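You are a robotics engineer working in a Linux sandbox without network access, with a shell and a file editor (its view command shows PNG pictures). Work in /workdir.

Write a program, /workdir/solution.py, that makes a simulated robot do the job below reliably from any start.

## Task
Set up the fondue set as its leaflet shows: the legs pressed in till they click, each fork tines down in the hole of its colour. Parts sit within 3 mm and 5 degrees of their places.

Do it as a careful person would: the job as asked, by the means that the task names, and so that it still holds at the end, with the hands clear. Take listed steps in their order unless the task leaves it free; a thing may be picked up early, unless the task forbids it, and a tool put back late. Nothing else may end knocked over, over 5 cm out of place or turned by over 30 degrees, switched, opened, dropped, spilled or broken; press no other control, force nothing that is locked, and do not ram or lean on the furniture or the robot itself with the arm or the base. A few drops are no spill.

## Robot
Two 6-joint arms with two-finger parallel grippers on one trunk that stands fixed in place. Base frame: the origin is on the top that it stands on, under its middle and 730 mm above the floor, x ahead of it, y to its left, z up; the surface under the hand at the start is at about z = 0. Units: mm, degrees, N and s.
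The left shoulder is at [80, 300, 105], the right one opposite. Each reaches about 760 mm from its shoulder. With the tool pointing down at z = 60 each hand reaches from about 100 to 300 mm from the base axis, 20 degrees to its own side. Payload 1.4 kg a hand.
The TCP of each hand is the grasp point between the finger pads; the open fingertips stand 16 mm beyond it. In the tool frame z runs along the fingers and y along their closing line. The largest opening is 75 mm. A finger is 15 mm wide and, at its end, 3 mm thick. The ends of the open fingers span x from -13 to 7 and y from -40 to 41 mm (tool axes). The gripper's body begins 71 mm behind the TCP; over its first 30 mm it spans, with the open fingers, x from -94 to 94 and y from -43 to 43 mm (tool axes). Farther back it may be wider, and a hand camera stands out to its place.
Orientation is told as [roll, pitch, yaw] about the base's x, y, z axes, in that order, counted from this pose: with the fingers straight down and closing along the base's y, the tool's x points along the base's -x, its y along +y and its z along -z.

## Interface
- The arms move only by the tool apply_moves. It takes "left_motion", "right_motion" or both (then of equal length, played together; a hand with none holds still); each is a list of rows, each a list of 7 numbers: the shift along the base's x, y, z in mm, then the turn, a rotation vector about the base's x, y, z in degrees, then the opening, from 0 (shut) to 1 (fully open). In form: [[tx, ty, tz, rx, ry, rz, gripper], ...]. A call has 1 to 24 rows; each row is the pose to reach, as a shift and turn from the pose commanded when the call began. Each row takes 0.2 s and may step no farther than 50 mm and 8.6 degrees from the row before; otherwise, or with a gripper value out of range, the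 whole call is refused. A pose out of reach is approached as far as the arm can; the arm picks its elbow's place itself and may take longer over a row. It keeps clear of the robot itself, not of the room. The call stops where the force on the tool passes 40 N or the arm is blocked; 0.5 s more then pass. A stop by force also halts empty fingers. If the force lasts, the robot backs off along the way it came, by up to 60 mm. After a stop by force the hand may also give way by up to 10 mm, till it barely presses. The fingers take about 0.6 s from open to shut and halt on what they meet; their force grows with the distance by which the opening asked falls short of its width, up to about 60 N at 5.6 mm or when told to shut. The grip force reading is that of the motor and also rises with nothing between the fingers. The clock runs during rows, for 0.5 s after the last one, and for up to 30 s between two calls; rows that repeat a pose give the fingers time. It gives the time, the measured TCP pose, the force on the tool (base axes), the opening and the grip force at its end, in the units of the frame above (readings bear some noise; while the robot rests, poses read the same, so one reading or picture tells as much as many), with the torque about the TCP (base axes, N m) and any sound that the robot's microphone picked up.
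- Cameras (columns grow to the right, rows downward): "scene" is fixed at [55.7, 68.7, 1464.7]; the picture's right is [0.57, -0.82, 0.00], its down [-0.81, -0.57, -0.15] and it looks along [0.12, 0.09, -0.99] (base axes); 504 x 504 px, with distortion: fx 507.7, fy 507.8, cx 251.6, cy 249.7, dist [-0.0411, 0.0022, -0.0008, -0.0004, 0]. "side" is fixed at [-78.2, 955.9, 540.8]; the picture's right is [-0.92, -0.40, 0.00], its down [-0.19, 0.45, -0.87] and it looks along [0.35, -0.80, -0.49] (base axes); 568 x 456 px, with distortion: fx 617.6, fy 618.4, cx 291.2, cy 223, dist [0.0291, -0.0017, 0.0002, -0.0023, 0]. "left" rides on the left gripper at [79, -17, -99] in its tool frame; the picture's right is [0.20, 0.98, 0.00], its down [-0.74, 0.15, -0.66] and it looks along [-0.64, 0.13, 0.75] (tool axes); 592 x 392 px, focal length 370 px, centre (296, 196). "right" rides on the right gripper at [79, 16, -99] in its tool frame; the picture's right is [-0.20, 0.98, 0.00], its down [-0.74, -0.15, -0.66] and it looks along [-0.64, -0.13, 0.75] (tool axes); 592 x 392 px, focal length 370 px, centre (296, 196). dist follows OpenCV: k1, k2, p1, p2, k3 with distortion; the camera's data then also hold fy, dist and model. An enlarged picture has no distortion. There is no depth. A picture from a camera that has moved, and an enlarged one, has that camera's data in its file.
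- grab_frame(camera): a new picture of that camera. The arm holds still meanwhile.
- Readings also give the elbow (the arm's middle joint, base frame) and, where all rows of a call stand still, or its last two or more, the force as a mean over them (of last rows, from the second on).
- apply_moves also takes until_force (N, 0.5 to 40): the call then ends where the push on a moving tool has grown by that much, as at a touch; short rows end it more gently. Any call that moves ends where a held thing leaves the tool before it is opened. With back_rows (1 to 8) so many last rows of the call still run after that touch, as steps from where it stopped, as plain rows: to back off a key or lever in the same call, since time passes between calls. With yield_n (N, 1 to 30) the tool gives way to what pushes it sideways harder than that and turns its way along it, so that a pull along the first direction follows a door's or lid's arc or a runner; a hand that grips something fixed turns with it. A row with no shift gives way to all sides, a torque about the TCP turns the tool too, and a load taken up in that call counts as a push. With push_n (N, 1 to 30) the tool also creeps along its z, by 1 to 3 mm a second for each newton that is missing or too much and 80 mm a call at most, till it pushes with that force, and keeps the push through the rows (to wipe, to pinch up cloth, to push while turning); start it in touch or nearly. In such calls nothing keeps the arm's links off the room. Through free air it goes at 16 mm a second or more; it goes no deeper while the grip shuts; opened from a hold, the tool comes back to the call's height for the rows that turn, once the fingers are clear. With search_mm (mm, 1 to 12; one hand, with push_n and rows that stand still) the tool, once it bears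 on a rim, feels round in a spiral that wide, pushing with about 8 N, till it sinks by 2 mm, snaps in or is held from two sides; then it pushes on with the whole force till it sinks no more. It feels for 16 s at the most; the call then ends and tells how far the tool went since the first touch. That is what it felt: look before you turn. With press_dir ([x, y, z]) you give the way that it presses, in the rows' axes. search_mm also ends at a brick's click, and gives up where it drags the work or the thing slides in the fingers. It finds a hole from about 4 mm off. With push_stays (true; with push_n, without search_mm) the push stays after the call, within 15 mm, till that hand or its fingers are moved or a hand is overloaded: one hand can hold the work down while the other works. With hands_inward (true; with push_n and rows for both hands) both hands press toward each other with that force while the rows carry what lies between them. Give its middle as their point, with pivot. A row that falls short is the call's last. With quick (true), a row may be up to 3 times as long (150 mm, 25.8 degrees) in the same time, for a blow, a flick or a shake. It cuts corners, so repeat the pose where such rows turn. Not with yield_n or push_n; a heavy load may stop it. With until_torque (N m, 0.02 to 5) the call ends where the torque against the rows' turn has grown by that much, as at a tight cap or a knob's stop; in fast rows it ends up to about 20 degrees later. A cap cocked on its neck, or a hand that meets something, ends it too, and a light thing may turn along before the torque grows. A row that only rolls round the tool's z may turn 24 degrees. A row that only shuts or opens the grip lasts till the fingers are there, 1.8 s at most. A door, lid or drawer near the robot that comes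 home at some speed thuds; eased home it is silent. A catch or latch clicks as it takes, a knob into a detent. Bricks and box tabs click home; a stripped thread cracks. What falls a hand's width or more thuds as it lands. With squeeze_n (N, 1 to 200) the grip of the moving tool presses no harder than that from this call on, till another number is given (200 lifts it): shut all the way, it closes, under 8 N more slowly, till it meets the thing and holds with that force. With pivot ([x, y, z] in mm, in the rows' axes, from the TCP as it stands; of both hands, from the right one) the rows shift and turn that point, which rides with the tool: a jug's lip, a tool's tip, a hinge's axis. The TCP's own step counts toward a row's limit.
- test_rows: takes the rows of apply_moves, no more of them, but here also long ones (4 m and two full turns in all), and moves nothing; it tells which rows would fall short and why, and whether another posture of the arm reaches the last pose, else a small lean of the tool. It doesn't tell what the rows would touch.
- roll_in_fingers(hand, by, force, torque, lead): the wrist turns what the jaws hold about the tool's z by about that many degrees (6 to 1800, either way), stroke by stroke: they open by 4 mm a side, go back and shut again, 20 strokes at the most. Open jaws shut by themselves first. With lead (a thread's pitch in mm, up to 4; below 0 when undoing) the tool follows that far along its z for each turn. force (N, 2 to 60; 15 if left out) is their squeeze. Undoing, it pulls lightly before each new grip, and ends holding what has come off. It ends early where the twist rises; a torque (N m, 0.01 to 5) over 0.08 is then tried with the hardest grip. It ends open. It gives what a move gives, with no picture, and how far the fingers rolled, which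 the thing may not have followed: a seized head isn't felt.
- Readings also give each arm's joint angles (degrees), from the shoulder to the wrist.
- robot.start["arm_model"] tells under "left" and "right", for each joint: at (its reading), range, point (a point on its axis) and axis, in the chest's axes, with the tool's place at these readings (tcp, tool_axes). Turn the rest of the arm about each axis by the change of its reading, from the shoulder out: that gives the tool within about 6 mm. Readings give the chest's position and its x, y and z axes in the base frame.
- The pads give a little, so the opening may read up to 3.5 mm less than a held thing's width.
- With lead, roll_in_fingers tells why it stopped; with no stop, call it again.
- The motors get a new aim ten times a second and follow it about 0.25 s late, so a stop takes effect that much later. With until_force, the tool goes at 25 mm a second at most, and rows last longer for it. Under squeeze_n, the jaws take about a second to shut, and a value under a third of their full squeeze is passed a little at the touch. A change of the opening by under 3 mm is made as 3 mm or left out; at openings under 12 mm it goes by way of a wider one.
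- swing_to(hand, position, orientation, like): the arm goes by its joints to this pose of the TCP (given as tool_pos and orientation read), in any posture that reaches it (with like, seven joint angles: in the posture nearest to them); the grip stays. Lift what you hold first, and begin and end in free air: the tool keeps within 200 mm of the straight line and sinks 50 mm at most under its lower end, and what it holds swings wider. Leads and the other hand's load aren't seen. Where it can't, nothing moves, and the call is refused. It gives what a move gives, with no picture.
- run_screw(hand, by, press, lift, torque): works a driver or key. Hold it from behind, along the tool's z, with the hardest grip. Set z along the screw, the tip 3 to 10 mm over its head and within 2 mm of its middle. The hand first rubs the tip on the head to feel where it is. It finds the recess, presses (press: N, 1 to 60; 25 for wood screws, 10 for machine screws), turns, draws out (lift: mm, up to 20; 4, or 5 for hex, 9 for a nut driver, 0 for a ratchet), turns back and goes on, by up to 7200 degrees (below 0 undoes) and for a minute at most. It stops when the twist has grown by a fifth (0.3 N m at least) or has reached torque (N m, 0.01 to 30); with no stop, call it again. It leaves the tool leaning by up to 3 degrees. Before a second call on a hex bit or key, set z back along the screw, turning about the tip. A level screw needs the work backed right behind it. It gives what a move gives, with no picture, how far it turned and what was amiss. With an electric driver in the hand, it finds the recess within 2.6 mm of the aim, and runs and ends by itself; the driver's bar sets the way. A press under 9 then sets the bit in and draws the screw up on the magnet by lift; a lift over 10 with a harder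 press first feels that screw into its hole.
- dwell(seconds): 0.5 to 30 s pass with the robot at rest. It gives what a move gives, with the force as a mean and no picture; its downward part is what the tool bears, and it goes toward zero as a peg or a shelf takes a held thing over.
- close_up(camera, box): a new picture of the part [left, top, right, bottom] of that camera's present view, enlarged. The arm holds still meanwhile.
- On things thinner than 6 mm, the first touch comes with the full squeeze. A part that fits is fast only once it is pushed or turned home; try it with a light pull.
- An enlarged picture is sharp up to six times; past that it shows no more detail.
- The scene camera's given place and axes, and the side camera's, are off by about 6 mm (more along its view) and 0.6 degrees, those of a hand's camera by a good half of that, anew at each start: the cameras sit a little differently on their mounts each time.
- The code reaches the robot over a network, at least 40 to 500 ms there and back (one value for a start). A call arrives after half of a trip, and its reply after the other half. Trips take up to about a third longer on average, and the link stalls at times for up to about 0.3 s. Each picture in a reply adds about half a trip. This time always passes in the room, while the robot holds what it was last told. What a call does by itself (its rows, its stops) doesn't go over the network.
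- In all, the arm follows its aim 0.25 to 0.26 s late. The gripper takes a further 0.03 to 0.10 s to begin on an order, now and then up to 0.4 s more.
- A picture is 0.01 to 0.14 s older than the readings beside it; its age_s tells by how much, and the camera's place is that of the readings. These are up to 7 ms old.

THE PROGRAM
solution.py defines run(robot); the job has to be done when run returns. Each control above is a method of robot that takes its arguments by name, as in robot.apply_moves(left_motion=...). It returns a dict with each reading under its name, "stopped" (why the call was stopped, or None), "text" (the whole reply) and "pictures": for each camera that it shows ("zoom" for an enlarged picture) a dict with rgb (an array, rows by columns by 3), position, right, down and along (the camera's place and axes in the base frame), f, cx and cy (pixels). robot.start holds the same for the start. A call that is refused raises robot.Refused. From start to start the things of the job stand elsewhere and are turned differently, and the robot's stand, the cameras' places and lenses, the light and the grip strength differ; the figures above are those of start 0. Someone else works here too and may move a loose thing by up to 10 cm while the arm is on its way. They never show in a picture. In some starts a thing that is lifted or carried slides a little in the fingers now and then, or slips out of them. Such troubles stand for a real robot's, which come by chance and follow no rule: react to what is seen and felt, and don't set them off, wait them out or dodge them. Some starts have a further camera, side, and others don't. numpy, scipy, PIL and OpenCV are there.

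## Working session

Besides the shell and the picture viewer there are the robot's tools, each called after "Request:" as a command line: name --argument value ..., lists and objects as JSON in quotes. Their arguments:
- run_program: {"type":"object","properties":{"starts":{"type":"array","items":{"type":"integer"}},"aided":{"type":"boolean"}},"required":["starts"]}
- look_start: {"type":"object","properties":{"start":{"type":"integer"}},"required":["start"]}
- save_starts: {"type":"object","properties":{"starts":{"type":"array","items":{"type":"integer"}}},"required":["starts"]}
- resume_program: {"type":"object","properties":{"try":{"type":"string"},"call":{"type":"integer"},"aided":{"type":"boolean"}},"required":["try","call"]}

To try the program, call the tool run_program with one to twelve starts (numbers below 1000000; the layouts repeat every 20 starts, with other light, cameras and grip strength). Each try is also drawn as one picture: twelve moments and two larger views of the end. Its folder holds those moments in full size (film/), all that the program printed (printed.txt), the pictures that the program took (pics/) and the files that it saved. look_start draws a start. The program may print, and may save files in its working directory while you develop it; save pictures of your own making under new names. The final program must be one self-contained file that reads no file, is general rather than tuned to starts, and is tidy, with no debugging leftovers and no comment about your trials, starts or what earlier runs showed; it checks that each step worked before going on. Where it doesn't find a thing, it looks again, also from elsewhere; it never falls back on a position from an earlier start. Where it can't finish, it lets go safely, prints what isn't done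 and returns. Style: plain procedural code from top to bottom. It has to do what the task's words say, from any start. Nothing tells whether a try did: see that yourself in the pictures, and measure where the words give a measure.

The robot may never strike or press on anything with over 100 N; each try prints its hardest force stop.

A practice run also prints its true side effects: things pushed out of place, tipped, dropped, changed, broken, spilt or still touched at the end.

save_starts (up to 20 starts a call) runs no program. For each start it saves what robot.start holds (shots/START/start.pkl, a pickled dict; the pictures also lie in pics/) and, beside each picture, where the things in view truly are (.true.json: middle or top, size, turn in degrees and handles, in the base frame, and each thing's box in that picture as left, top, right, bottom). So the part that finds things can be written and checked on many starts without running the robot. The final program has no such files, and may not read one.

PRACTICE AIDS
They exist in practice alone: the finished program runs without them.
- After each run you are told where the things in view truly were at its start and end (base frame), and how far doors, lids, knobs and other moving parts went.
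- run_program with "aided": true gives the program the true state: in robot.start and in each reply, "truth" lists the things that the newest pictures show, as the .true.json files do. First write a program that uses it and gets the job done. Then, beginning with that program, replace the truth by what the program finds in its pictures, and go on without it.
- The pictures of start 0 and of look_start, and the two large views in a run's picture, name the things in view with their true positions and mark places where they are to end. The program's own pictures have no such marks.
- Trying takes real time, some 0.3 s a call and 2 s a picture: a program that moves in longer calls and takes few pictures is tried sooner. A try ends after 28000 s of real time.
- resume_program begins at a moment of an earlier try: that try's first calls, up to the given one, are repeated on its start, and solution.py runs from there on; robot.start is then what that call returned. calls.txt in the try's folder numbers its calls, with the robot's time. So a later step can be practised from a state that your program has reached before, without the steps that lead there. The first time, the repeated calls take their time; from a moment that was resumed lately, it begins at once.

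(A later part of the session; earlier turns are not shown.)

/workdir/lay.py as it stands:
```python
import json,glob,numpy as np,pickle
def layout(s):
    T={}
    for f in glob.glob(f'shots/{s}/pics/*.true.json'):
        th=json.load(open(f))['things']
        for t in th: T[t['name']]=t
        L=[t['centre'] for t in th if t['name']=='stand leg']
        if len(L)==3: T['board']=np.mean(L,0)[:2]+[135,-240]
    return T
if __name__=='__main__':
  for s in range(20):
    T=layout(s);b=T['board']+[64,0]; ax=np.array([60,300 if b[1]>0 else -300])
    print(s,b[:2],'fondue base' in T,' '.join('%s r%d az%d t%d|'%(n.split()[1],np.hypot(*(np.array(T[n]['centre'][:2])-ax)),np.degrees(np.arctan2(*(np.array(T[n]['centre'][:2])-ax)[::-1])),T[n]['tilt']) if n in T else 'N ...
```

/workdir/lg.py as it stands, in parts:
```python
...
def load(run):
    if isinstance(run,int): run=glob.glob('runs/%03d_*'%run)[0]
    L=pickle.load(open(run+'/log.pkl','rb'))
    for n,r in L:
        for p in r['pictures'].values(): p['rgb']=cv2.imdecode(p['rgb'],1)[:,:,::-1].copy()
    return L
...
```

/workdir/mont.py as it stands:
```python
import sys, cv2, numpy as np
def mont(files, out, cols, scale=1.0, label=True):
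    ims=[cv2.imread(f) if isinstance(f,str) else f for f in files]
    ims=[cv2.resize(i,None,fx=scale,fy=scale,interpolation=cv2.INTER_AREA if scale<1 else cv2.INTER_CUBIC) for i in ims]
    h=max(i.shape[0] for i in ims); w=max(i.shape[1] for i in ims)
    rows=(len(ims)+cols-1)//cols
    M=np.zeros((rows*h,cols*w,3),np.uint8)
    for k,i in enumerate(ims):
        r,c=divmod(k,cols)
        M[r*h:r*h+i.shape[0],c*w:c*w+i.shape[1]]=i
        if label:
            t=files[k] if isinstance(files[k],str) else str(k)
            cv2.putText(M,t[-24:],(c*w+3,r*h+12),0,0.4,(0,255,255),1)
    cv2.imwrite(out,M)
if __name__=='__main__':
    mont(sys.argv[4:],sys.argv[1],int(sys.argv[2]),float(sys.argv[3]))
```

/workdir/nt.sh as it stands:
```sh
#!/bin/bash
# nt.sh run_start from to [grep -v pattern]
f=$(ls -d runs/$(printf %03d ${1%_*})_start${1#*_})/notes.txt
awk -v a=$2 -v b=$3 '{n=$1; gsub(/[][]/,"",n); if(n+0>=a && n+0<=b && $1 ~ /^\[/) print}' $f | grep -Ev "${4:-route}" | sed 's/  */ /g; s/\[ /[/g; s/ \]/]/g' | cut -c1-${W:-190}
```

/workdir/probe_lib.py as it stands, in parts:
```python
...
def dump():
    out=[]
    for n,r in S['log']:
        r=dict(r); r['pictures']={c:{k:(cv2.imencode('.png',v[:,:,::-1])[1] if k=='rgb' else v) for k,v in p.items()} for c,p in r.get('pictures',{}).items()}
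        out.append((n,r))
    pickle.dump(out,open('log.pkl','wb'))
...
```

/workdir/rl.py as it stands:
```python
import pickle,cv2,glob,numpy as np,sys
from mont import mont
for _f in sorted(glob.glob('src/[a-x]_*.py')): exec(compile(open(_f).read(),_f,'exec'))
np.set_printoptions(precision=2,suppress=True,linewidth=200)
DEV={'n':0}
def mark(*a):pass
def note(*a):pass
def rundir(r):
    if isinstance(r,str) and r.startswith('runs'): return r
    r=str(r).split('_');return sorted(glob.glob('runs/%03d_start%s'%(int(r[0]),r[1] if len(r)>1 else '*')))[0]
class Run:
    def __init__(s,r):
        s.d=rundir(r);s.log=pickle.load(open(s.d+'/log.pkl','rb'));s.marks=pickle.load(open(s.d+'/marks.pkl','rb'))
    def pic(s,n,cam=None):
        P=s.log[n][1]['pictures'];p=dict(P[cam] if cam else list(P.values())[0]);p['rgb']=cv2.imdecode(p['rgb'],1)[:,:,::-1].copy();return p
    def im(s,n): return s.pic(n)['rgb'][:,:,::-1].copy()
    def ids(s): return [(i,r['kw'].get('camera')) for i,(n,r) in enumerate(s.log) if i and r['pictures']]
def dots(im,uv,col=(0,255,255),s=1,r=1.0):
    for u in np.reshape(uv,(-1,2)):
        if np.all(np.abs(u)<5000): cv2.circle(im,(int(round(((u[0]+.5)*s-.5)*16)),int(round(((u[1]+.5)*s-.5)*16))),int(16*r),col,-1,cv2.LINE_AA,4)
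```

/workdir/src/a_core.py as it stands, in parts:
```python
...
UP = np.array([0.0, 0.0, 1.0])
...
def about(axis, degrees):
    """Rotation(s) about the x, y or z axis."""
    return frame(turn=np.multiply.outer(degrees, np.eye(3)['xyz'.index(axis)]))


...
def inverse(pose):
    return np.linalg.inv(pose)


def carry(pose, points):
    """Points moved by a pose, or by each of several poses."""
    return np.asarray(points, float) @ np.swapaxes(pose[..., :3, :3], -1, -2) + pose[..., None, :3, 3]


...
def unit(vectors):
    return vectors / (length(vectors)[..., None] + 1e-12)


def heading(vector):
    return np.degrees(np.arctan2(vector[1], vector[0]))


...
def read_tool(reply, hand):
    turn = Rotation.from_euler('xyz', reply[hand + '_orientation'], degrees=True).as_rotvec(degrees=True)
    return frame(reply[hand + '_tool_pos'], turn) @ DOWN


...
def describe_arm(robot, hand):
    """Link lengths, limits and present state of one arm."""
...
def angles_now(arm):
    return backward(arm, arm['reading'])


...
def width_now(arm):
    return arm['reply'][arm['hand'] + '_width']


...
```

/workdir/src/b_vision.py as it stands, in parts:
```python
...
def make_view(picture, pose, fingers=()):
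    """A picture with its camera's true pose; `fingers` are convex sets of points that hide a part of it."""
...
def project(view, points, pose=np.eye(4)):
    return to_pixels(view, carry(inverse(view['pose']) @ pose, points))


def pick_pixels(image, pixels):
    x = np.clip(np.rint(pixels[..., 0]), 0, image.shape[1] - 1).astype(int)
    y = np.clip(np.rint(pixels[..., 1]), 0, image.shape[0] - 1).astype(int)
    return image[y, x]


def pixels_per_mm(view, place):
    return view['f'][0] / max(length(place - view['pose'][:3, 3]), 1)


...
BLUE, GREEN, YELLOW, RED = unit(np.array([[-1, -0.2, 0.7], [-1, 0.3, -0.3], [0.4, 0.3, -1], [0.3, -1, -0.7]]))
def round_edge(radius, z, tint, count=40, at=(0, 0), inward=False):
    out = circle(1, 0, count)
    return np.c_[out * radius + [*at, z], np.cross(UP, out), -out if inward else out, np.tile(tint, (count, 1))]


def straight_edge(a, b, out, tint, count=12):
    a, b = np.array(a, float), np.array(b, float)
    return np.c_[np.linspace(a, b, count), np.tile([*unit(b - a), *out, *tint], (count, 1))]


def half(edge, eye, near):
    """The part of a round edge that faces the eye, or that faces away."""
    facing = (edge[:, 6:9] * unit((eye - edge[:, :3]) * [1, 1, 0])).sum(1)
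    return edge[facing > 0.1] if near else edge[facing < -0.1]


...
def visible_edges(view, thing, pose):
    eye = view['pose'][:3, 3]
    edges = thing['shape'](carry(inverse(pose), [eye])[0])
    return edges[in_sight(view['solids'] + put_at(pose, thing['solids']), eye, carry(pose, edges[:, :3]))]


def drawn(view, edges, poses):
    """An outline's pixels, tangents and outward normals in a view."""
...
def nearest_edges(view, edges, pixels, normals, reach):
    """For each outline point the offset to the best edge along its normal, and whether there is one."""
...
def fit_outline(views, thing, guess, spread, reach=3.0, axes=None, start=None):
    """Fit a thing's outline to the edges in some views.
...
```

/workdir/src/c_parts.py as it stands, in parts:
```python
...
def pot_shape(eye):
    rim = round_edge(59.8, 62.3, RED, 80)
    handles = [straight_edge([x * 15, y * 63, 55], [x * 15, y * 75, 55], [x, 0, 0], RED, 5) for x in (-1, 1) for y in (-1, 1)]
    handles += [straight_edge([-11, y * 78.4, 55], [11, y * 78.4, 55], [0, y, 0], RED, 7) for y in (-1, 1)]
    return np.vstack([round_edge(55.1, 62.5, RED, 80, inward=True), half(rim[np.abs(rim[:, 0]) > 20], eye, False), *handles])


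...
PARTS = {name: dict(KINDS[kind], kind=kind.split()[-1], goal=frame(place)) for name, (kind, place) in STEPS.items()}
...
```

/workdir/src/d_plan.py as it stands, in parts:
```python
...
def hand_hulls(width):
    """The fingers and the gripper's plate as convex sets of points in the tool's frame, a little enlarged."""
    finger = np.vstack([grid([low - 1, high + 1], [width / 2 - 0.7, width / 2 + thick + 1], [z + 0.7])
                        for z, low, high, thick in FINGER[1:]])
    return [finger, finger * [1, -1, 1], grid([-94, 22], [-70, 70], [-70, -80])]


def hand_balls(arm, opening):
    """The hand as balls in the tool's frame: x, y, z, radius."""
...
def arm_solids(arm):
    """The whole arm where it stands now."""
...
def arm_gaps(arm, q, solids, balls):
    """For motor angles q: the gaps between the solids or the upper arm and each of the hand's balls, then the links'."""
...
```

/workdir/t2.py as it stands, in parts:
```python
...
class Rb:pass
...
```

```bash
cd /workdir && W=140 ./nt.sh 16_42 296 362 'route|viewpoints|base' | head -90
```

```text
[296] play right 23 598.80 at [468.49 25.32 184.05] lag [0.42 -1.69 0.8] F [-7.8, -4.5, -4.1] w 74.90 0.00 
[298] play right 18 603.70 at [220.51 75.11 221.75] lag [0.26 -0.23 -0.8] F [0.1, 4.3, 3.1] w 74.90 0.10 
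[299] part red fork 2 0.72 0.86 [2.41 1.72 0.16 -0.51 0.3 0.37] [459.27 160.06 87.5]
[300] play left 2 605.50 at [455.05 154.64 232.92] lag [-1.13 -0.34 -1.33] F [2.5, -1.4, 1.9] w 12.00 58.00 
[300] bring 52 [0.39 0.81 50.66 0.19 0.27 0.18]
[301] play left 2 606.50 at [455.97 154.79 235.27] lag [-0.23 -0.14 1.07] F [-1.9, 0.0, -1.6] w 12.00 57.90 
[301] bring 52 [-0.48 0.76 53.01 0.22 0.25 -0.22]
[302] play left 2 607.70 at [455.25 154.42 234.31] lag [-0.93 -0.54 0.07] F [-2.0, 2.7, -3.4] w 12.00 58.30 
[302] bring 52 [0.85 0.85 52.03 0.11 0.01 -0.25]
[303] play left 2 608.80 at [456.21 154.63 233.85] lag [0.07 -0.34 -0.43] F [-0.9, 1.4, -1.5] w 12.00 58.30 
[303] bring 52 [0.19 0.46 51.56 0.05 -0.1 0.03]
[305] play left 4 610.50 at [455.57 155.6 224.98] lag [-0.55 0.63 0.66] F [-0.6, -0.8, 0.7] w 12.00 58.20 
[305] bring 42 [1.2 -0.86 42.68 -0.08 -0.23 0.09]
[306] play left 10 613.20 at [456.25 156.22 189.01] lag [0.16 1.26 -0.33] F [-1.5, 1.5, -1.5] w 12.00 57.90 
[306] bring 7 [0.53 -1.61 6.71 -0.12 -0.24 0.28]
[307] play right 4 615.00 at [232.98 53.13 229.96] lag [-0.78 0.59 -0.79] F [-0.5, 4.2, 2.8] w 74.90 0.00 
[309] play right 17 619.50 at [469.82 27.49 183.37] lag [1.7 -0.95 0.09] F [-6.7, -4.2, -4.0] w 74.90 0.00 
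[310] part red fork 2 0.64 0.74 [-1.66 -0.72 0.62 0.15 0.29 -0.33] [461.26 156.67 39.93]
[311] play left 3 621.40 at [452.85 155.65 190.07] lag [1.04 -0.02 0.07] F [2.6, -1.1, 0.6] w 12.00 58.60 
[311] bring 9 [0.19 0.51 9.04 0.19 -0.47 0.09]
[312] play left 3 622.70 at [452.24 156.11 182.27] lag [0.41 0.44 0.48] F [1.2, -1.1, 1.7] w 12.00 57.70 
[312] bring 0.80 [0.59 -0.01 1.25 0.16 -0.37 0.09]
[313] play left 3 624.00 at [452.31 155.94 188.92] lag [0.44 0.28 -1.03] F [-2.1, 0.6, -4.5] w 12.00 58.10 
[313] bring 9 [-0.6 0.19 7.94 0.18 0.05 0.]
[314] play left 3 625.30 at [451.9 155.99 181.94] lag [0.01 0.34 0.18] F [1.4, -1.1, 1.7] w 12.00 57.90 
[314] bring 0.80 [-0.41 0.03 0.97 0.14 0.15 0.1]
[315] play left 3 626.50 at [452.22 155.84 188.63] lag [0.34 0.18 -1.33] F [-1.2, 2.2, -3.2] w 12.00 58.50 
[315] bring 9 [-0.71 0.02 7.66 0.07 0.12 -0.02]
[316] play left 3 627.80 at [451.3 155.81 181.96] lag [-0.59 0.14 0.18] F [-0.2, -0.4, 0.6] w 12.00 58.50 
[316] bring 0.80 [0.26 -0.09 0.99 0.02 0.12 0.07]
[317] play left 3 629.10 at [452.32 155.05 188.64] lag [0.44 -0.62 -1.33] F [-1.1, -0.1, -2.3] w 12.00 58.50 
[317] bring 9 [-0.82 0.79 7.67 0.06 0.13 -0.02]
[318] play left 3 630.40 at [451.98 155.62 180.67] lag [0.11 -0.06 -1.12] F [0.1, 0.1, 1.5] w 12.00 58.20 
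[318] bring 0.80 [-0.1 -0.02 -0.31 -0.03 -0. 0.05]
[319] play left 4 631.90 at [452.62 154.65 190.16] lag [0.74 -1.02 0.17] F [-1.0, 1.7, -4.3] w 12.00 58.30 
[319] bring 9 [-1.11 1.06 9.19 0.02 0.12 0.07]
[320] play left 3 633.10 at [452.27 155.61 181.69] lag [0.41 -0.06 -0.12] F [-1.1, 0.7, 0.6] w 12.00 57.70 
[320] bring 0.80 [-0.38 -0.13 0.71 -0.07 -0.01 0.15]
[321] play left 3 634.40 at [452.43 153.97 188.86] lag [0.54 -1.72 -1.13] F [0.6, 0.6, -2.0] w 12.00 57.90 
[321] bring 9 [-0.88 1.66 7.89 -0.02 0.11 -0.04]
[322] play left 3 635.70 at [451.9 155.3 182.95] lag [0.01 -0.36 1.18] F [-0.4, -0.1, 1.9] w 12.00 57.80 
[322] bring 0.80 [0.31 0.27 1.95 -0.06 -0.13 -0.36]
[324] play left 2 637.20 at [451.8 155.2 182.95] lag [-0.1 -0.1 0.] F [0.0, -0.8, -0.2] w 23.00 0.10 
[325] play left 6 639.10 at [415.87 155.36 200.64] lag [2.2 -0.22 0.39] F [2.3, -0.7, 0.5] w 23.00 0.10 
[326] play right 3 640.80 at [460.71 74.15 167.7] lag [-0.87 0.34 0.1] F [-5.7, -4.1, -2.8] w 74.90 0.10 
[328] play right 24 646.70 at [220.1 36.84 223.71] lag [-0.8 0.38 -0.32] F [0.1, -1.8, -0.8] w 74.90 0.20 
[329] play right 2 647.80 at [222.32 51.43 213.06] lag [-0.38 -0.61 0.77] F [-2.0, -2.3, -0.5] w 74.90 0.10 
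[330] part red fork 2 0.65 0.61 [-0.81 0.26 -3.8 0.12 -0.58 0.] [459.47 156.98 30.17]
[330] in place? red fork [-2.49 0.13 -1.84] [-0.18 0.79 -0.36]
[330] grasp red fork [1, 0] 0.88 0.88
[331] play left 8 651.10 at [448.25 155.8 236.78] lag [-2.3 -0.81 -1.4] F [-3.2, 2.7, -3.4] w 28.10 0.10 
[332] part red fork 1 0.95 0.80 [-1.3 -1.27 3.19 0.01 -0. -0.] [458.18 155.73 33.36]
[333] play left 5 653.20 at [449.79 155.94 212.7] lag [0.55 0.68 1.32] F [0.1, 0.4, 1.1] w 28.10 0.00 
[334] part red fork 1 0.94 0.88 [-0.35 -0.29 -0.55 -0.02 -0. -0.] [457.83 155.39 32.81]
[335] play left 6 655.50 at [448.63 154.99 180.84] lag [-0.27 -0.02 -0.] F [0.5, 0.0, 2.7] w 28.10 0.10 
[336] play left 2 656.80 at [448.75 155.17 180.29] lag [-0.17 0.18 -0.5] F [1.7, -1.0, 1.1] w 12.00 58.10 
[337] play left 3 658.10 at [453.23 156.87 184.69] lag [-1.06 0.18 -1.87] F [-2.7, 1.6, -2.0] w 12.00 58.30 
[337] bring 7 [0.48 -0.02 5.12 0.06 0.21 -0.14]
[338] play right 7 660.50 at [236.08 39.93 223.89] lag [-0.01 0.78 0.27] F [-1.5, -0.5, -2.3] w 74.90 0.10 
[340] play right 23 666.20 at [479.14 30.94 187.59] lag [-0.03 0.78 0.38] F [-1.5, 0.1, 0.1] w 74.90 0.10 
[341] part red fork 2 0.63 0.61 [1.13 -0.94 0.46 -0.18 -1.38 0.45] [464.3 157.03 36.13]
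[342] play left 2 667.90 at [451.58 157.77 188.79] lag [0.19 0.17 -0.91] F [0.5, -0.2, -2.9] w 12.00 57.50 
[342] bring 9 [-1.92 -0.23 8.11 -0.04 0.62 -0.09]
[343] play left 3 669.20 at [450.87 156.74 181.61] lag [-0.53 -0.88 0.1] F [1.3, 0.3, 1.4] w 12.00 57.70 
[343] bring 0.80 [-0.92 0.86 0.92 -0.02 0.53 -0.18]
[344] play left 3 670.50 at [452.53 157.37 189.81] lag [1.19 -0.23 0.09] F [-3.4, 2.4, -3.6] w 12.00 58.00 
[344] bring 9 [-1.58 0.46 9.06 0.06 0.12 -0.18]
[345] play left 3 671.70 at [452.3 158.02 182.22] lag [0.97 0.42 0.7] F [-0.1, -0.4, 2.1] w 12.00 58.40 
[345] bring 0.80 [-1.35 -0.14 1.48 0.1 0.14 0.03]
[346] play left 3 673.00 at [452.03 156.99 188.31] lag [0.69 -0.63 -1.41] F [1.3, -0.2, -1.4] w 12.00 57.90 
[346] bring 9 [-1.11 0.92 7.57 0.1 0.14 -0.17]
[347] play left 3 674.30 at [452.02 157.04 181.42] lag [0.67 -0.58 -0.1] F [0.7, -0.1, 1.2] w 12.00 58.20 
[347] bring 0.80 [-1.05 0.88 0.67 0.1 0.14 -0.17]
[348] play left 3 675.60 at [452.01 156.91 188.14] lag [0.69 -0.73 -1.61] F [0.9, -0.8, -2.0] w 12.00 58.00 
[348] bring 9 [-0.91 1.1 7.39 0.15 0.07 0.14]
[349] play left 3 676.90 at [451.79 157.15 182.47] lag [0.47 -0.48 0.9] F [-1.9, 2.4, -3.2] w 12.00 58.30 
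[349] bring 0.80 [-0.93 0.73 1.73 0.11 0.17 0.34]
[350] play left 3 678.10 at [451.73 157.19 189.71] lag [0.39 -0.43 -0.01] F [1.0, -0.8, -2.3] w 12.00 58.50 
[350] bring 9 [-0.94 0.98 8.98 0.21 0.18 0.06]
[351] play left 3 679.40 at [451.51 157.52 183.] lag [0.17 -0.08 1.5] F [1.7, -0.8, 1.3] w 12.00 57.70 
[351] bring 0.80 [-0.74 0.85 2.28 0.29 0.21 0.08]
[352] play left 3 680.70 at [451.82 157.88 188.52] lag [0.49 0.27 -1.21] F [0.3, 0.0, -3.6] w 12.00 58.20 
[352] bring 9 [-1.02 0.27 7.78 0.21 0.18 0.16]
[353] play left 3 682.00 at [451.32 157.73 181.9] lag [-0.03 0.12 0.4] F [1.4, -1.4, 1.3] w 12.00 58.40 
[353] bring 0.80 [-0.79 0.58 1.18 0.26 0.3 0.08]
[355] play left 2 683.50 at [449.34 158.52 178.72] lag [-1.9 0.7 -3.3] F [-1.4, 1.4, -0.1] w 23.00 0.00 
[356] play left 6 685.40 at [411.19 158.28 195.29] lag [-2.14 0.35 -4.87] F [2.5, -0.3, 0.3] w 23.00 0.10 
[357] play right 4 687.20 at [461.59 72.65 167.77] lag [-0.93 -0.85 0.11] F [-2.8, -1.9, -0.3] w 74.90 0.00 
[359] play right 24 693.00 at [223.17 36.92 223.53] lag [1.37 0.34 -0.5] F [-0.3, -1.6, -0.2] w 74.90 0.00 
[360] play right 2 694.10 at [222.42 52. 210.46] lag [-1.21 -0.11 -1.83] F [1.0, -0.8, 2.0] w 74.90 0.10 
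```

```bash
cd /workdir && for r in 16_42 16_44 16_46 16_51 16_57 16_0 16_5 16_21; do f=runs/0${r%_*}_start${r#*_}/notes.txt; echo == $r; grep FAILED $f | awk '{k=$3 $4 $5 $6 $7 $8 $9 $10; if(k!=p) print; p=k}' | cut -c1-70 | tr '\n' ';'; echo; done; W=230 ./nt.sh 16_5 186 200 'xx' | head -24
```

```text
== 16_42
[403] FAILED yellow fork there is no free way for the arm;[708] FAILED green fork there is no way to bring the green fork to its;
== 16_44
[781] FAILED green fork the arm was stopped on its way;[788] FAILED green fork there is no way to bring the green fork to its;[890] FAILED green fork there is no free way for the arm;[958] FAILED green fork the green fork is no longer where it was;[964] FAILED green fork there is no way to bring the green fork to its;
== 16_46
[397] FAILED red fork there is no way to bring the red fork to its pla;[627] FAILED green fork there is no free way for the arm;[663] FAILED green fork there is no way to bring the green fork to its;[885] FAILED blue fork there is no way to bring the blue fork to its p;
== 16_51
[251] FAILED pot the arm was stopped on its way;[518] FAILED yellow fork the arm was stopped on its way;[770] FAILED blue fork the arm was stopped on its way;
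== 16_57
[337] FAILED red fork there is no way to bring the red fork to its pla;[759] FAILED green fork there is no free way for the arm;[951] FAILED blue fork there is no free way for the arm;
== 16_0
[455] FAILED yellow fork there is no way to bring the yellow fork to i;[576] FAILED green fork there is no way to bring the green fork to its;[597] FAILED green fork the arm was stopped on its way;
== 16_5
[188] FAILED leg 3 there is no place to look from;
== 16_21
[263] FAILED pot the pot is no longer where it was;[337] FAILED pot the arm was stopped on its way;[530] FAILED red fork the red fork doesn't go in;[558] FAILED red fork there is no way to bring the red fork to its pla;[562] FAILED red fork a move was refused (row 1 steps farther than a r;
[186] play left 2 365.30 at [335.32 374.91 103.08] lag [0.1 0.1 1.9] F [-0.4, -0.5, 4.7] w 14.50 50.60 
[187] play left 2 366.80 at [335.42 374.8 103.78] lag [0.2 0. 2.6] F [0.2, 0.6, 0.1] w 25.70 0.00 
[188] play left 6 368.60 at [336.05 375.24 143.89] lag [0.84 0.42 0.7] F [-4.8, -0.7, -2.7] w 25.70 0.00 
[188] FAILED leg 3 there is no place to look from
[189] play left 6 370.30 at [336.38 375.47 184.93] lag [0.34 0.22 -0.21] F [-7.3, -0.4, -5.2] w 25.70 0.00 
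[189] FAILED leg 3 there is no place to look from
[190] play left 2 371.30 at [336.48 375.57 185.13] lag [0.1 0.1 0.2] F [-3.0, -0.6, -0.9] w 25.70 0.10 
[190] FAILED leg 3 there is no place to look from
[191] play left 2 372.20 at [336.67 375.77 189.44] lag [0.19 0.19 -0.28] F [-4.4, -1.5, -3.1] w 25.70 0.10 
[191] FAILED leg 3 there is no place to look from
[192] play left 2 373.40 at [336.67 375.87 189.44] lag [0. 0.1 -0.] F [-2.4, -0.7, -1.4] w 25.70 0.00 
[192] FAILED leg 3 there is no place to look from
[193] play left 2 374.40 at [336.47 376.27 189.54] lag [-0.2 0.4 0.1] F [1.9, 0.5, 1.6] w 25.70 0.10 
[193] FAILED leg 3 there is no place to look from
[194] play left 2 375.30 at [336.47 376.27 189.54] lag [-0. 0. 0.] F [1.4, -0.4, 1.0] w 25.70 0.00 
[194] FAILED leg 3 there is no place to look from
[195] play left 2 376.30 at [336.47 376.27 189.54] lag [-0. -0. 0.] F [0.9, -0.4, 1.4] w 25.70 0.00 
[195] FAILED leg 3 there is no place to look from
[196] play left 2 377.20 at [336.48 375.66 189.44] lag [-0. -0.6 -0.1] F [0.6, 0.5, 1.2] w 25.70 0.00 
[196] FAILED leg 3 there is no place to look from
[197] play left 2 378.20 at [336.48 375.66 189.44] lag [0. -0. 0.] F [0.8, 1.1, 0.9] w 25.70 0.20 
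[197] FAILED leg 3 there is no place to look from
[198] play left 2 379.20 at [336.48 375.66 189.44] lag [-0. -0. 0.] F [1.7, -0.1, 1.2] w 25.70 0.00 
[198] FAILED leg 3 there is no place to look from
```

```bash
cd /workdir && grep -B3 "FAILED.*stopped" runs/016_start{44,51,0}/notes.txt | grep -v route | grep "play.*[a-z]\{4\} [a-z]\{2\}" | sed 's/  */ /g' | cut -c1-420 | head; echo; grep -B2 "FAILED.*stopped" runs/016_start21/notes.txt | sed 's/  */ /g' | cut -c1-420 | head -9
```

```text
runs/016_start44/notes.txt-[781] play right 23 1276.50 at [268.2 99.83 230.25] lag [-114.23 -16.46 64.62] F [-4.0, -4.6, -5.1] w 75.00 0.20 right hand out of reach, approached as far as the arm can: row 11 (row 11: the arm would meet the other arm; short by 9.0 mm and 6.0 degrees)
runs/016_start44/notes.txt-[782] play left 8 1277.30 at [315.19 200.8 195.07] lag [ -0.31 -0.17 -54.67] F [0.9, 1.7, -0.7] w 23.10 0.00 left hand out of reach, approached as far as the arm can: row 1 (row 1: the arm would meet the other arm; short by 4.0 mm and 0.0 degrees)
runs/016_start51/notes.txt-[251] play right 4 481.50 at [400.31 -91.53 171.15] lag [ 0.47 -0.23 7.78] F [1.9, 1.6, -1.9] w 7.00 50.60 right hand out of reach, approached as far as the arm can: row 3 (row 3: the arm would meet the other arm; short by 5.0 mm and 0.0 degrees)
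runs/016_start51/notes.txt-[518] play right 2 934.10 at [ 443.77 -249.79 182.19] lag [ 0.1 -0. 0.3] F [-0.1, 1.0, -0.3] w 23.00 0.00 right hand out of reach, approached as far as the arm can: row 1 (row 1: the arm can't take that pose from this posture; short by 0.0 mm and 4.0 degrees)
runs/016_start51/notes.txt-[770] play right 2 1361.40 at [ 370.34 -248.25 180.6 ] lag [0.2 0.4 0.3] F [1.7, -0.1, 2.2] w 23.00 0.00 right hand out of reach, approached as far as the arm can: row 1 (row 1: the arm can't take that pose from this posture; short by 0.0 mm and 4.0 degrees)
runs/016_start51/notes.txt-[802] play right 2 1412.40 at [ 371.55 -249.27 184.22] lag [ 0.9 -0.1 1.6] F [0.6, 0.7, -0.3] w 23.00 0.00 right hand out of reach, approached as far as the arm can: row 1 (row 1: the arm can't take that pose from this posture; short by 0.0 mm and 4.0 degrees)
runs/016_start0/notes.txt-[597] play right 24 1131.50 at [324.09 74.62 197.12] lag [ -0.33 -30.5 0.29] F [4.5, 6.6, 4.5] w 74.90 0.10 right hand out of reach, approached as far as the arm can: row 19 (row 19: the arm would meet the other arm; short by 7.0 mm and 8.0 degrees)

[336] play right 2 711.70 at [ 389.67 -103.29 168.34] lag [ 2.22 -0.84 3.69] F [1.5, 1.2, 0.8] w 27.70 0.00 
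[337] play right 6 713.30 at [ 390.81 -104.37 188.91] lag [ 3.39 -1.96 -17.61] F [-1.0, -0.2, -0.8] w 27.70 0.00 right hand out of reach, approached as far as the arm can: row 4 (row 4: the arm would meet the other arm; short by 9.0 mm and 0.0 degrees)
[337] FAILED pot the arm was stopped on its way
[338] play right 7 714.20 at [ 390.81 -104.27 188.91] lag [ 0.08 0.08 -45.84] F [-0.4, -0.6, -1.2] w 27.70 0.00 right hand out of reach, approached as far as the arm can: row 1 (row 1: the arm would meet the other arm; short by 3.0 mm and 0.0 degrees)
[338] FAILED pot the arm was stopped on its way
[339] play right 7 715.20 at [ 390.81 -104.27 188.91] lag [ 0.08 -0.02 -45.84] F [-0.8, -0.5, -1.6] w 27.70 0.00 right hand out of reach, approached as far as the arm can: row 1 (row 1: the arm would meet the other arm; short by 4.0 mm and 0.0 degrees)
[339] FAILED pot the arm was stopped on its way
[340] play right 7 716.10 at [ 390.81 -104.26 188.88] lag [ 0.08 -0.02 -45.84] F [-1.4, 0.0, -1.1] w 27.70 0.10 right hand out of reach, approached as far as the arm can: row 1 (row 1: the arm would meet the other arm; short by 4.0 mm and 0.0 degrees)
[340] FAILED pot the arm was stopped on its way
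```

```bash
cd /workdir && grep "leads leg" runs/016_start5/notes.txt | sed 's/  */ /g' | cut -c1-150; grep -E "^\[(403)\]" runs/016_start42/notes.txt | sed 's/  */ /g'| cut -c1-170;  grep -E "^\[(708)\]" runs/016_start42/notes.txt | sed 's/  */ /g'| cut -c1-170; grep -h -B1 "FAILED.*free way" runs/016_start{44,46,57}/notes.txt | grep route | sed 's/  */ /g'; W=150 ./nt.sh 16_21 500 531 'route|play' 
```

```text
[12] leads leg 1 0.58 0.99[169. 587. 62.]0 0.96[169. 537. 62.]0 0.64[ 283. -549. 52.]0
[12] leads leg 2 0.58 0.96[169. 537. 62.]0 0.64[ 283. -549. 52.]0 0.57[ 278. -538. 52.]0
[12] leads leg 3 0.58 0.64[ 283. -549. 52.]0 0.57[ 278. -538. 52.]0 0.44[502. 520. 52.]0
[403] play left 6 772.40 at [380.72 155.14 199.75] lag [ 1.49 -1.1 1.39] F [0.7, -0.1, -1.6] w 23.00 0.10 
[403] viewpoints right 108 -1.95 [0.8 0.96]
[403] route 10533.36 ends [ 2.67 48.78] tried 200.00 -50.00 0.00
[403] FAILED yellow fork there is no free way for the arm
[708] base 0.91 [-1.47 0.3 -1.15 -0.14 -0.02 0.09]
[708] part green fork 2 0.31 0.38 [12.39 8.75 -6.65 -5.29 4.65 -0. ] [388. 152.66 26.79]
[708] part green fork 2 0.55 0.70 [16.99 0.75 -2.03 -0.18 7.37 0. ] [385.98 157.13 31.54]
[708] in place? green fork [ 2.72 0.54 -0.84] [-0.1 -7.06 0. ]
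[708] grasp green fork [0, 0] -1.00 -1.00
[708] FAILED green fork there is no way to bring the green fork to its place
[890] route 10475.13 ends [8.67 5.23] tried 200.00 -50.00 0.00
[627] route 10425.48 ends [ 2.28 26.03] tried 200.00 -50.00 0.00
[759] route 10403.26 ends [-2.02 31.81] tried 200.00 -50.00 0.00
[951] route 10433.14 ends [ 4.44 30.57] tried 200.00 -50.00 0.00
[500] bring 9 [-0.35 -0.96 7.34 -0.11 -0.12 0.02]
[501] bring 0.80 [-0.29 -0.99 1.13 -0.15 -0.02 0.01]
[502] bring 9 [-0.54 0.11 7.83 -0.11 -0.12 -0.09]
[503] bring 0.80 [-0.49 -0.37 -0.07 -0.1 -0.12 -0.08]
[506] viewpoints left 43 3.21 [0.8 0.88]
[508] base 1.00 [-3.38 -1.22 -0.47 0.02 0.14 -0.06]
[510] base 0.95 [0.58 1.31 -0.45 -0.43 0.31 -0.18]
[510] part red fork 2 0.56 0.55 [13.4 1.52 -8.44 -0.63 5.61 0.] [483. -254.78 24.12]
[510] in place? red fork [2.69 0.81 -8.1] [0.55 -5.37 -0.09]
[510] grasp red fork [1, 0] 0.98 0.98
[512] part red fork 1 0.75 0.48 [1.18 -1.73 -0. 0. 0. -0.01] [497.28 -255.22 23.5]
[514] part red fork 1 0.72 0.32 [0.09 -0.24 0. -0. 0. -0.] [497.37 -255.47 23.5]
[518] held red fork near [-0.73 -0.03 0.1 0.31 0.15 -0.59] gain 1.16 0.80 [-6.96 0.04 -2.25 0.26 0.47 -0.64]
[518] place red fork 2 0.98 [484.89 -255.14 32. 0. 0. 179.76]
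[520] held red fork near [-0.17 0.06 -0.19 -0.02 0.05 -0.04] gain 1.01 0.80 [-0.15 0.01 -0.19 -0.02 0.28 0.01]
[521] bring 57 [2.1 -0.49 56.04 0.12 -0.09 0.1]
[522] held red fork near [-0.16 0.06 -0.2 -0.01 0.05 -0.1] gain 1.01 0.80 [-0.26 0.13 -0.34 -0.16 0.92 -0.1]
[522] viewpoints left 46 4.52 [0.72 0.4]
[524] base 0.99 [-3.2 -1.68 -0.04 -0.03 0.25 -0.11]
[527] base 0.12 [4.91 -7.88 4.01 -1.25 -0.06 1.02]
[528] bring 52 [-0.41 -0.13 53.61 -0.04 0.1 -0.04]
[530] bring 42 [-3.83 -0.3 46.39 -0.2 0.89 -0.06]
[530] FAILED red fork the red fork doesn't go in
[531] place red fork 2 0.98 [484.89 -255.14 32. 0. 0. 179.76]
```

```bash
cd /workdir && cat > g1.py <<'E'
from rl import *
from t2 import Rb
for r,n in (('16_44',781),('16_51',251),('16_0',597),('16_21',337)):
    R=Run(r);rb=Rb();rb.start=dict(R.log[0][1]);rb.start['pictures']={c:R.pic(0,c) for c in rb.start['pictures']}
    arms=[describe_arm(rb,h) for h in ('left','right')]
    rep=R.log[n][1]
    for a in arms: a.update(reply=rep,reading=read_tool(rep,a['hand']))
    out=[]
    for a,b in (arms,arms[::-1]):
        B=hand_balls(a,width_now(a));S=arm_solids(b)
        g=np.array([arm_gaps(a,angles_now(a)[None],[s],B)[0] for s in S]);i,j=np.unravel_index(g.argmin(),g.shape)
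        out.append('%s gap %.0f solid %d ball %s'%(a['hand'],g.min(),i,B[j].round() if j<len(B) else 'link%d'%(j-len(B))))
    print(r,out)
print(arms[0]['limits'],arms[0]['crank'],arms[0]['links'])
E
python3 g1.py; python3 show.py 16_21 4 0.5 519-556 cam=left,right
```

```text
16_44 ['left gap 6 solid 5 ball [ -44.    0. -105.   35.]', 'right gap 23 solid 3 ball [-4. 40. 16.  0.]']
16_51 ['left gap 52 solid 4 ball [ -4. -37.  16.   0.]', 'right gap 25 solid 5 ball [-94.  30. -55.   0.]']
16_0 ['left gap 48 solid 2 ball [  8. -38. -55.   0.]', 'right gap 39 solid 4 ball link4']
16_21 ['left gap 26 solid 4 ball [-4. 38. 16.  0.]', 'right gap 0 solid 5 ball [-84.  33. -80.  11.]']
[[-148.  173.]
 [ -88.  118.]
 [   2.  175.]
 [ -88.   88.]
 [   2.  178.]
 [-118.  118.]] -13.744003110022689 (np.float64(264.0634772171268), np.float64(252.26274001524678), np.float64(73.93455464639813))
[520, 522, 524, 527, 533, 535, 537, 540, 546, 548, 550, 553]
```

View /workdir/v/a.png

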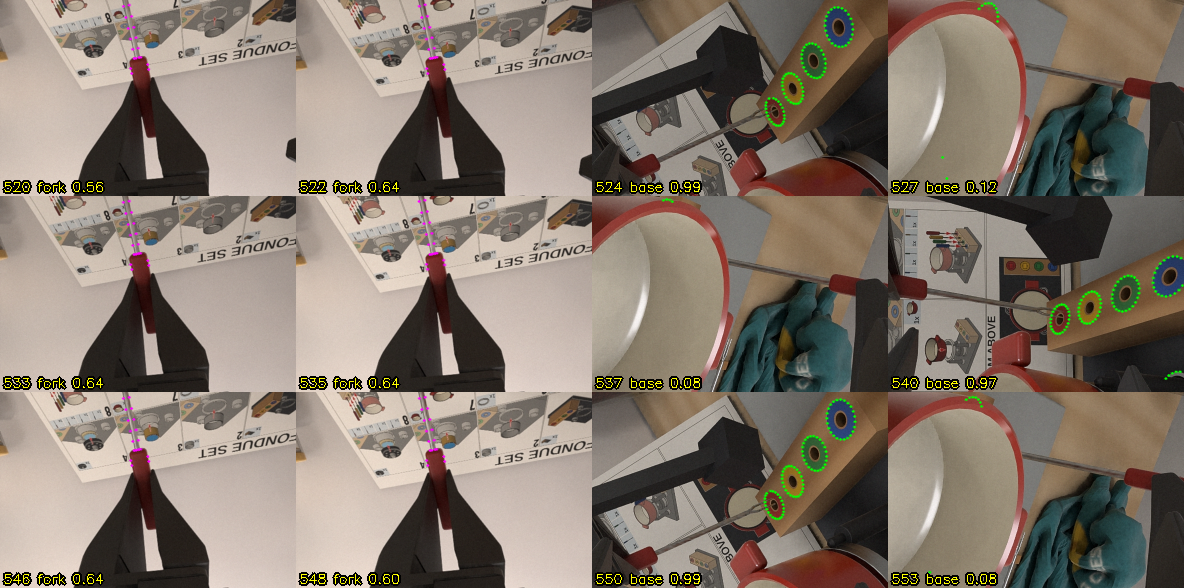

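```bash
cd /workdir && cat > pt.py <<'E'
# pt.py RUN: the pot's true state against what the program measured
import sys,glob,pickle,re,numpy as np
from lay import layout
for d in sorted(glob.glob('runs/%03d_start*'%int(sys.argv[1]))):
    s=int(d.split('start')[1]);seat=np.r_[np.round(layout(s%20)['board']/10)*10+[60,25],146]
    log=pickle.load(open(d+'/log.pkl','rb'));ev=[];last=None;hand='right' if s%20 in (1,11) else 'left';w=75
    for i,(n,r) in enumerate(log):
        w0=w;w=r.get(hand+'_width',w)
        for t in r.get('truth',[]):
            if t['name']=='fondue pot':
                c=np.array(t['centre'])-seat
                v='(%d,%d,%d)y%d t%d'%(*np.round(c),(t['yaw']%180)-90,t['tilt'])
                if np.abs(c).max()<12 and v!=last: ev.append((i,v+('o' if w>12 else '')));last=v
    for l in open(d+'/notes.txt'):
        m=re.match(r'\[(\d+)\] in place\? pot \[(.*?)\] \[(.*?)\]',l)
        if m:
            a,b=np.fromstring(m[2],sep=' '),np.fromstring(m[3],sep=' ')
            if np.abs(a).max()<15: ev.append((int(m[1])+.5,'SEEN(%.1f,%.1f,%.1f)y%.1f'%(*a,b[2])))
    print(s,' '.join('%d:%s'%e for e in sorted(ev))[:700])
E
python3 pt.py 16; W=150 ./nt.sh 16_42 256 277 'route|viewpoints'
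```

```text
0 253:(1,0,7)y3 t0 254:(1,0,1)y3 t0 256:(1,0,0)y3 t0o 262:SEEN(0.8,0.3,-0.6)y6.9 269:(2,1,1)y4 t1 287:(0,-1,6)y-4 t0 288:(0,-1,1)y-4 t0 290:(0,-1,0)y-4 t0o 297:SEEN(-0.5,0.2,-0.7)y-6.9 303:(1,-1,1)y-3 t1 319:(1,0,7)y1 t1 320:(1,0,1)y1 t1 322:(2,0,0)y1 t0o 330:SEEN(0.8,0.4,-0.6)y-2.4
21 333:(-3,1,5)y3 t1 334:(-3,1,0)y3 t0 350:SEEN(-2.3,0.7,-0.6)y3.9 357:(-2,0,1)y2 t1 371:(-1,1,4)y0 t1 372:(-1,1,1)y0 t1 374:(-1,0,0)y0 t0o 381:SEEN(-0.7,0.2,-0.7)y0.6
42 267:(-1,-1,6)y-5 t1 268:(0,-1,1)y-5 t1 270:(0,-1,0)y-5 t0o 277:SEEN(-0.5,-1.6,-0.5)y-3.2
44 260:(-1,0,6)y3 t0 261:(-1,0,1)y3 t0 263:(0,0,0)y3 t0o 270:SEEN(-0.6,-0.1,-0.8)y-0.6
46 252:(-1,-1,5)y-1 t0 253:(-1,-1,1)y-1 t1 255:(0,-1,0)y-1 t0o 262:SEEN(0.8,-0.8,-1.5)y-2.1 686:(-1,-1,0)y-1 t0o 690:(-1,-1,0)y-2 t0o
5 
51 250:(0,-1,7)y5 t0 251:(0,0,5)y5 t1 265:(-2,-1,6)y5 t0 266:(-1,-1,1)y5 t0 268:(-1,-1,0)y5 t0o 274:SEEN(-0.1,-1.3,-0.6)y4.8 280:(-1,-1,1)y4 t1 293:(0,-1,5)y1 t1 294:(-1,0,1)y1 t1 296:(0,-1,0)y1 t0o 303:SEEN(0.5,0.4,-0.8)y0.9 575:(-1,-1,0)y1 t0o
57 253:(0,0,6)y-3 t0 254:(0,0,1)y-3 t0 256:(0,0,0)y-3 t0o 263:SEEN(0.4,0.2,-0.9)y-3.0
[256] play left 21 514.00 at [352.86 244.17 203.75] lag [-6.41 0.14 1.35] F [4.9, -2.1, 1.0] w 7.20 57.90 
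[257] held pot near [0.28 -0. -0.09 0.11 0.22 -0.05] gain 1.16 0.72 [-3.11 -0.05 1.15 0.52 -2.51 0.06]
[258] play left 5 516.40 at [357.04 246.22 188.11] lag [-0.35 -0.45 -0.52] F [0.1, -0.6, -2.4] w 7.20 58.00 
[258] bring 20 [-0.61 -1.02 18.98 -0.46 0.32 -0.11]
[259] held pot near [-0.1 -0.04 0.1 0.04 -0.03 0.01] gain 1.00 0.72 [-0.09 -0.05 0.09 0.05 -0.03 0.03]
[260] play right 19 521.70 at [261.44 180.77 264.77] lag [-0.28 0.56 0.74] F [-0.3, -2.7, -0.1] w 74.90 0.00 
[261] base 0.94 [-0.42 0.99 -1.07 -0.07 0.21 -0.03]
[262] play right 24 527.50 at [361.4 95.85 213.81] lag [-1.01 -0.26 -0.91] F [0.8, 3.1, -0.2] w 74.90 0.00 
[263] play right 9 530.00 at [380.87 86.32 231.33] lag [-0.63 1.22 -0.4] F [2.3, 2.9, 1.8] w 74.90 0.10 
[264] base 0.89 [2.69 -0.61 0.19 0.03 -0.2 -0.2]
[264] part pot 2 0.52 0.48 [2.98 -0.03 0.84 0.71 1.24 0.08] [403.62 275.38 132.2]
[265] play left 2 531.90 at [358.47 244.39 184.6] lag [-0.41 -0.13 -0.68] F [3.3, 0.5, -0.6] w 7.20 57.90 
[265] bring 15 [-0.34 -0.38 14.26 0.07 0.14 -0.38]
[267] play left 4 533.60 at [358.54 244.23 174.28] lag [-0.35 -0.29 -1.] F [2.4, 1.2, -1.1] w 7.20 58.00 
[267] bring 5 [-0.28 -0.54 3.94 0.07 0.13 -0.38]
[268] play left 4 535.10 at [358.52 244.56 167.84] lag [-0.38 0.04 1.58] F [2.4, -1.7, 2.2] w 7.20 57.70 
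[268] bring -4 [-0.01 -0.13 -2.2 0.17 -0.15 -0.39]
[270] play left 2 536.70 at [363.64 244.43 168.4] lag [4.72 -0.06 2.28] F [0.8, -0.2, 1.7] w 28.30 0.10 
[271] play left 6 538.50 at [363.59 245.76 210.55] lag [4.67 1.3 2.48] F [-4.0, 0.5, -3.1] w 28.30 0.00 
[272] play right 24 544.00 at [342.61 -259.85 191.25] lag [0.43 -0.99 0.1] F [-0.8, -0.7, -3.0] w 74.90 0.00 
[273] play right 6 545.90 at [285.67 -291.16 207.1] lag [1.73 -0.89 -0.34] F [-2.9, 0.8, -4.4] w 74.90 0.10 
[274] play left 11 549.30 at [391.61 272.07 184.24] lag [0.4 -0.72 -0.88] F [3.7, -1.3, 3.3] w 28.30 0.10 
[275] base 0.77 [-0.06 -0.29 -0.47 -0.44 0.14 0.69]
[276] play left 23 554.90 at [391.82 301.6 221.07] lag [0.73 1.29 0.65] F [3.8, -1.0, 5.4] w 28.30 0.10 
[277] base 0.72 [1.71 -0.36 0.1 -0.09 -0.41 0.31]
[277] part pot 2 0.67 0.55 [0.57 -1.81 1.72 0.49 1.22 -2.83] [406.3 272.16 114.53]
[277] in place? pot [-0.47 -1.55 -0.48] [0.66 1.06 -3.23]
```

```bash
cd /workdir && python3 - <<'E'
from rl import *
ims=[]
for r in ('16_0','16_44'):
    R=Run(r);k=0
    for n,kind,d in R.marks:
        if kind=='inspect' and d[0]=='pot' and d[3] is not None and k<2:
            k+=1
            for i,vp,tool in d[1]:
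                v=make_view(R.pic(i),vp);P=d[3];im=R.im(i)
                e=pot_shape(carry(inverse(P),[vp[:3,3]])[0]);c=project(v,[[0,0,50]],P)[0]
                s=2.0;M=np.array([[s,0,300-s*c[0]],[0,s,260-s*c[1]]]);im=cv2.warpAffine(im,M,(600,520),flags=cv2.INTER_CUBIC)
                dots(im,(project(v,e[:,:3],P)-c)*s+[300,260],(0,255,0),1,1.0);cv2.putText(im,'%s %d'%(r,i),(4,510),0,0.6,(0,255,255),1);ims.append(cv2.resize(im,None,fx=.66,fy=.66,interpolation=cv2.INTER_AREA))
mont(ims,'v/a.png',4,1,False)
E
```

```text
(no output)
```

View /workdir/v/a.png

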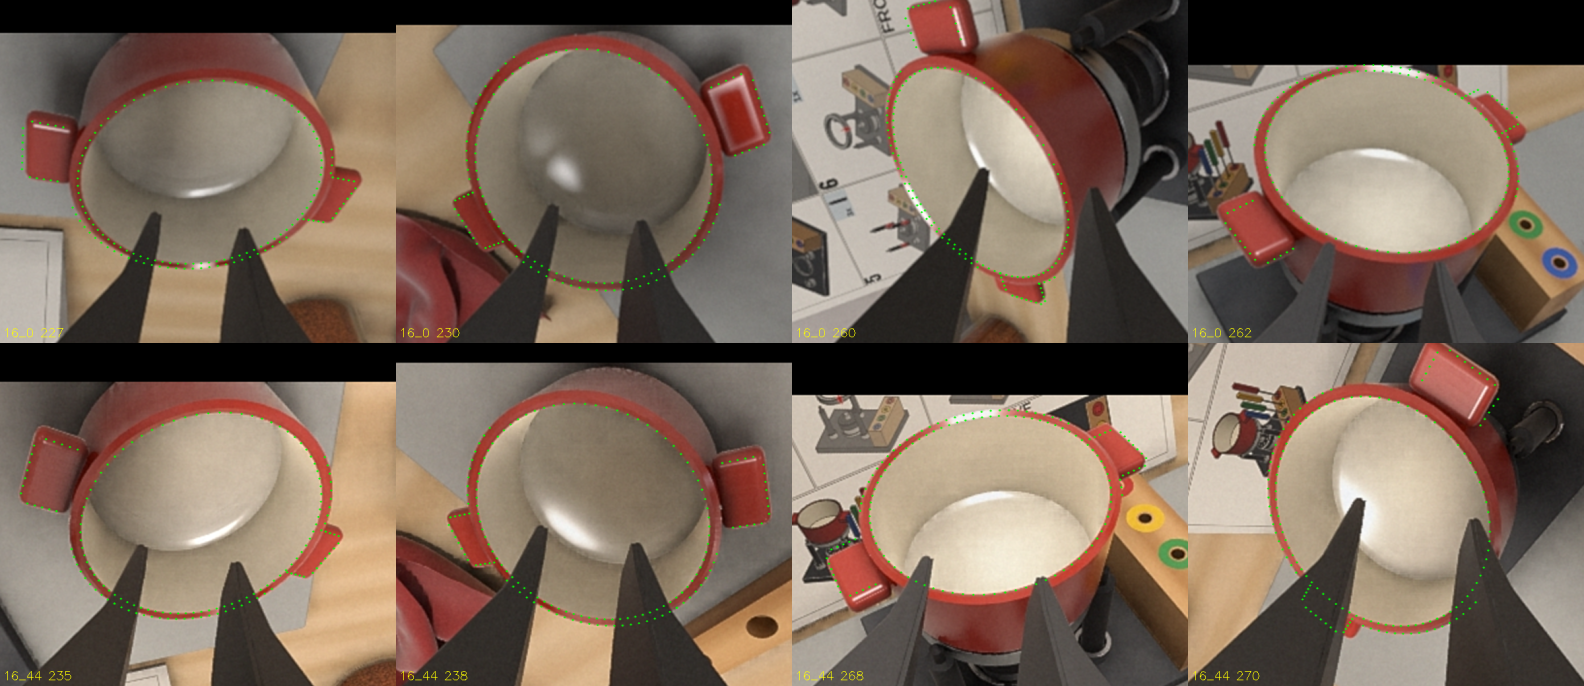

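```bash
cd /workdir && cat > ph.py <<'E'
from rl import *
import os
def side_of_block(a, b, out, height, radius, eye, tint, count):
    a, b = np.array(a, float), np.array(b, float)
    normal = unit(np.cross(b - a, eye - (a + b) / 2))
    normal *= np.sign(normal @ out)
    shift = normal * radius + UP * np.sign(normal[2]) * (height / 2 - radius)
    return straight_edge(a + shift, b + shift, normal, tint, count)
def handles(eye,p):
    hw,yo,zc,h,r=p
    rows=[side_of_block([x*(hw-r),y*62,zc],[x*(hw-r),y*(yo-r-.5),zc],[x,0,0],h,r,eye,RED,7) for x in (-1,1) for y in (-1,1)]
    rows+=[side_of_block([-(hw-r-1),y*(yo-r),zc],[hw-r-1,y*(yo-r),zc],[0,y,0],h,r,eye,RED,7) for y in (-1,1)]
    return np.vstack(rows)
def rims(eye):
    rim = round_edge(59.8, 62.3, RED, 80)
    return np.vstack([round_edge(55.1, 62.5, RED, 80, inward=True), half(rim[np.abs(rim[:, 0]) > 20], eye, False)])
def load():
    if os.path.exists('/tmp/ph.pkl'): return pickle.load(open('/tmp/ph.pkl','rb'))
    D=[]
    for d in sorted(glob.glob('runs/01[56]_start*')):
        R=Run(d)
        for n,kind,m in R.marks:
            if kind=='inspect' and m[0]=='pot' and m[3] is not None:
                yaw=[t['yaw'] for i in range(n+1) for t in R.log[i][1].get('truth',[]) if t['name']=='fondue pot'][-1]
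                hand='right' if int(d.split('start')[1])%20 in (1,11) else 'left'
                V=[]
                for i,vp,tool in m[1]:
                    w=[R.log[j][1][hand+'_width'] for j in range(i+1) if hand+'_width' in R.log[j][1]][-1]
                    V.append((R.pic(i),vp,[carry(tool,p) for p in hand_hulls(w)]))
                D.append((d[5:],n,V,m[3],yaw))
    pickle.dump(D,open('/tmp/ph.pkl','wb'));return D
if __name__=='__main__':
    from scipy.optimize import minimize
    S=[]
    for d,n,V,P,yaw in load():
        e=(yaw+90-heading(P[:2,0])+90)%180-90
        for v in V:
            v=make_view(*v);Q=P@about('z',e)
            Q,q,_=fit_outline([v],dict(PARTS['pot'],shape=rims),Q,[1.5,1.5,1.5,.5,.5,.01],2)
            S.append((v,Q))
    print(len(S))
    def gaps(p,reach):
        G=[]
        for v,Q in S:
            E=visible_edges(v,dict(PARTS['pot'],shape=partial(handles,p=p),solids=PARTS['pot']['solids'][:3]),Q);px,_,nn=drawn(v,E,Q);ok=pick_pixels(v['clear'],px)>0
            sc=pixels_per_mm(v,Q[:3,3]);o,f=nearest_edges(v,E,px,nn,round(reach*sc*2)/2);k=ok&f
            flank=np.abs(E[:,4])>.5;G.append(np.c_[o/sc,flank,E[:,8]][k])
        return np.vstack(G)
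    for p in ([15,78.4,51,8,2.5],[15,78.4,50,10,3],[15,78,50,10,4],[15,78,51,10,3]):
        G=gaps(p,2.5);print(p,' '.join('%s z%.1f: %.2f(%.2f)'%('FE'[1-fl],lo,np.median(g),np.median(np.abs(g-np.median(g)))) for fl in (1,0) for lo,hi in ((-1,-.5),(-.5,-.2),(-.2,.2),(.2,.5),(.5,1)) for g in [G[(G[:,1]==fl)&(G[:,2]>lo)&(G[:,2]<=hi),0]] if len(g)>10))
E
python3 ph.py
```

```text
70
[15, 78.4, 51, 8, 2.5] F z-1.0: 1.16(0.40) F z-0.5: 1.34(0.50) F z-0.2: 1.43(0.82) F z0.2: 1.48(0.34) F z0.5: 1.67(0.40) E z-0.5: -0.67(0.15) E z-0.2: 0.19(0.31) E z0.2: 0.18(0.16) E z0.5: 0.59(0.14)
[15, 78.4, 50, 10, 3] F z-1.0: -0.19(0.39) F z-0.5: 0.61(0.40) F z-0.2: 1.24(0.81) F z0.2: 1.71(0.32) F z0.5: 1.90(0.37) E z-0.5: -1.26(0.19) E z-0.2: 0.06(0.37) E z0.2: 0.38(0.22) E z0.5: 0.83(0.16)
[15, 78, 50, 10, 4] F z-1.0: 0.29(0.40) F z-0.5: 0.84(0.44) F z-0.2: 1.47(0.71) F z0.2: 2.06(0.30) F z0.5: 2.31(0.37) E z-0.5: -0.28(0.14) E z-0.2: 0.86(0.33) E z0.2: 1.21(0.24) E z0.5: 1.56(0.18)
[15, 78, 51, 10, 3] F z-1.0: 0.60(0.39) F z-0.5: 1.03(0.38) F z-0.2: 1.31(0.86) F z0.2: 1.24(0.34) F z0.5: 1.17(0.40) E z-0.5: -0.23(0.14) E z-0.2: 0.74(0.33) E z0.2: 0.50(0.34) E z0.5: 0.38(0.17)
```

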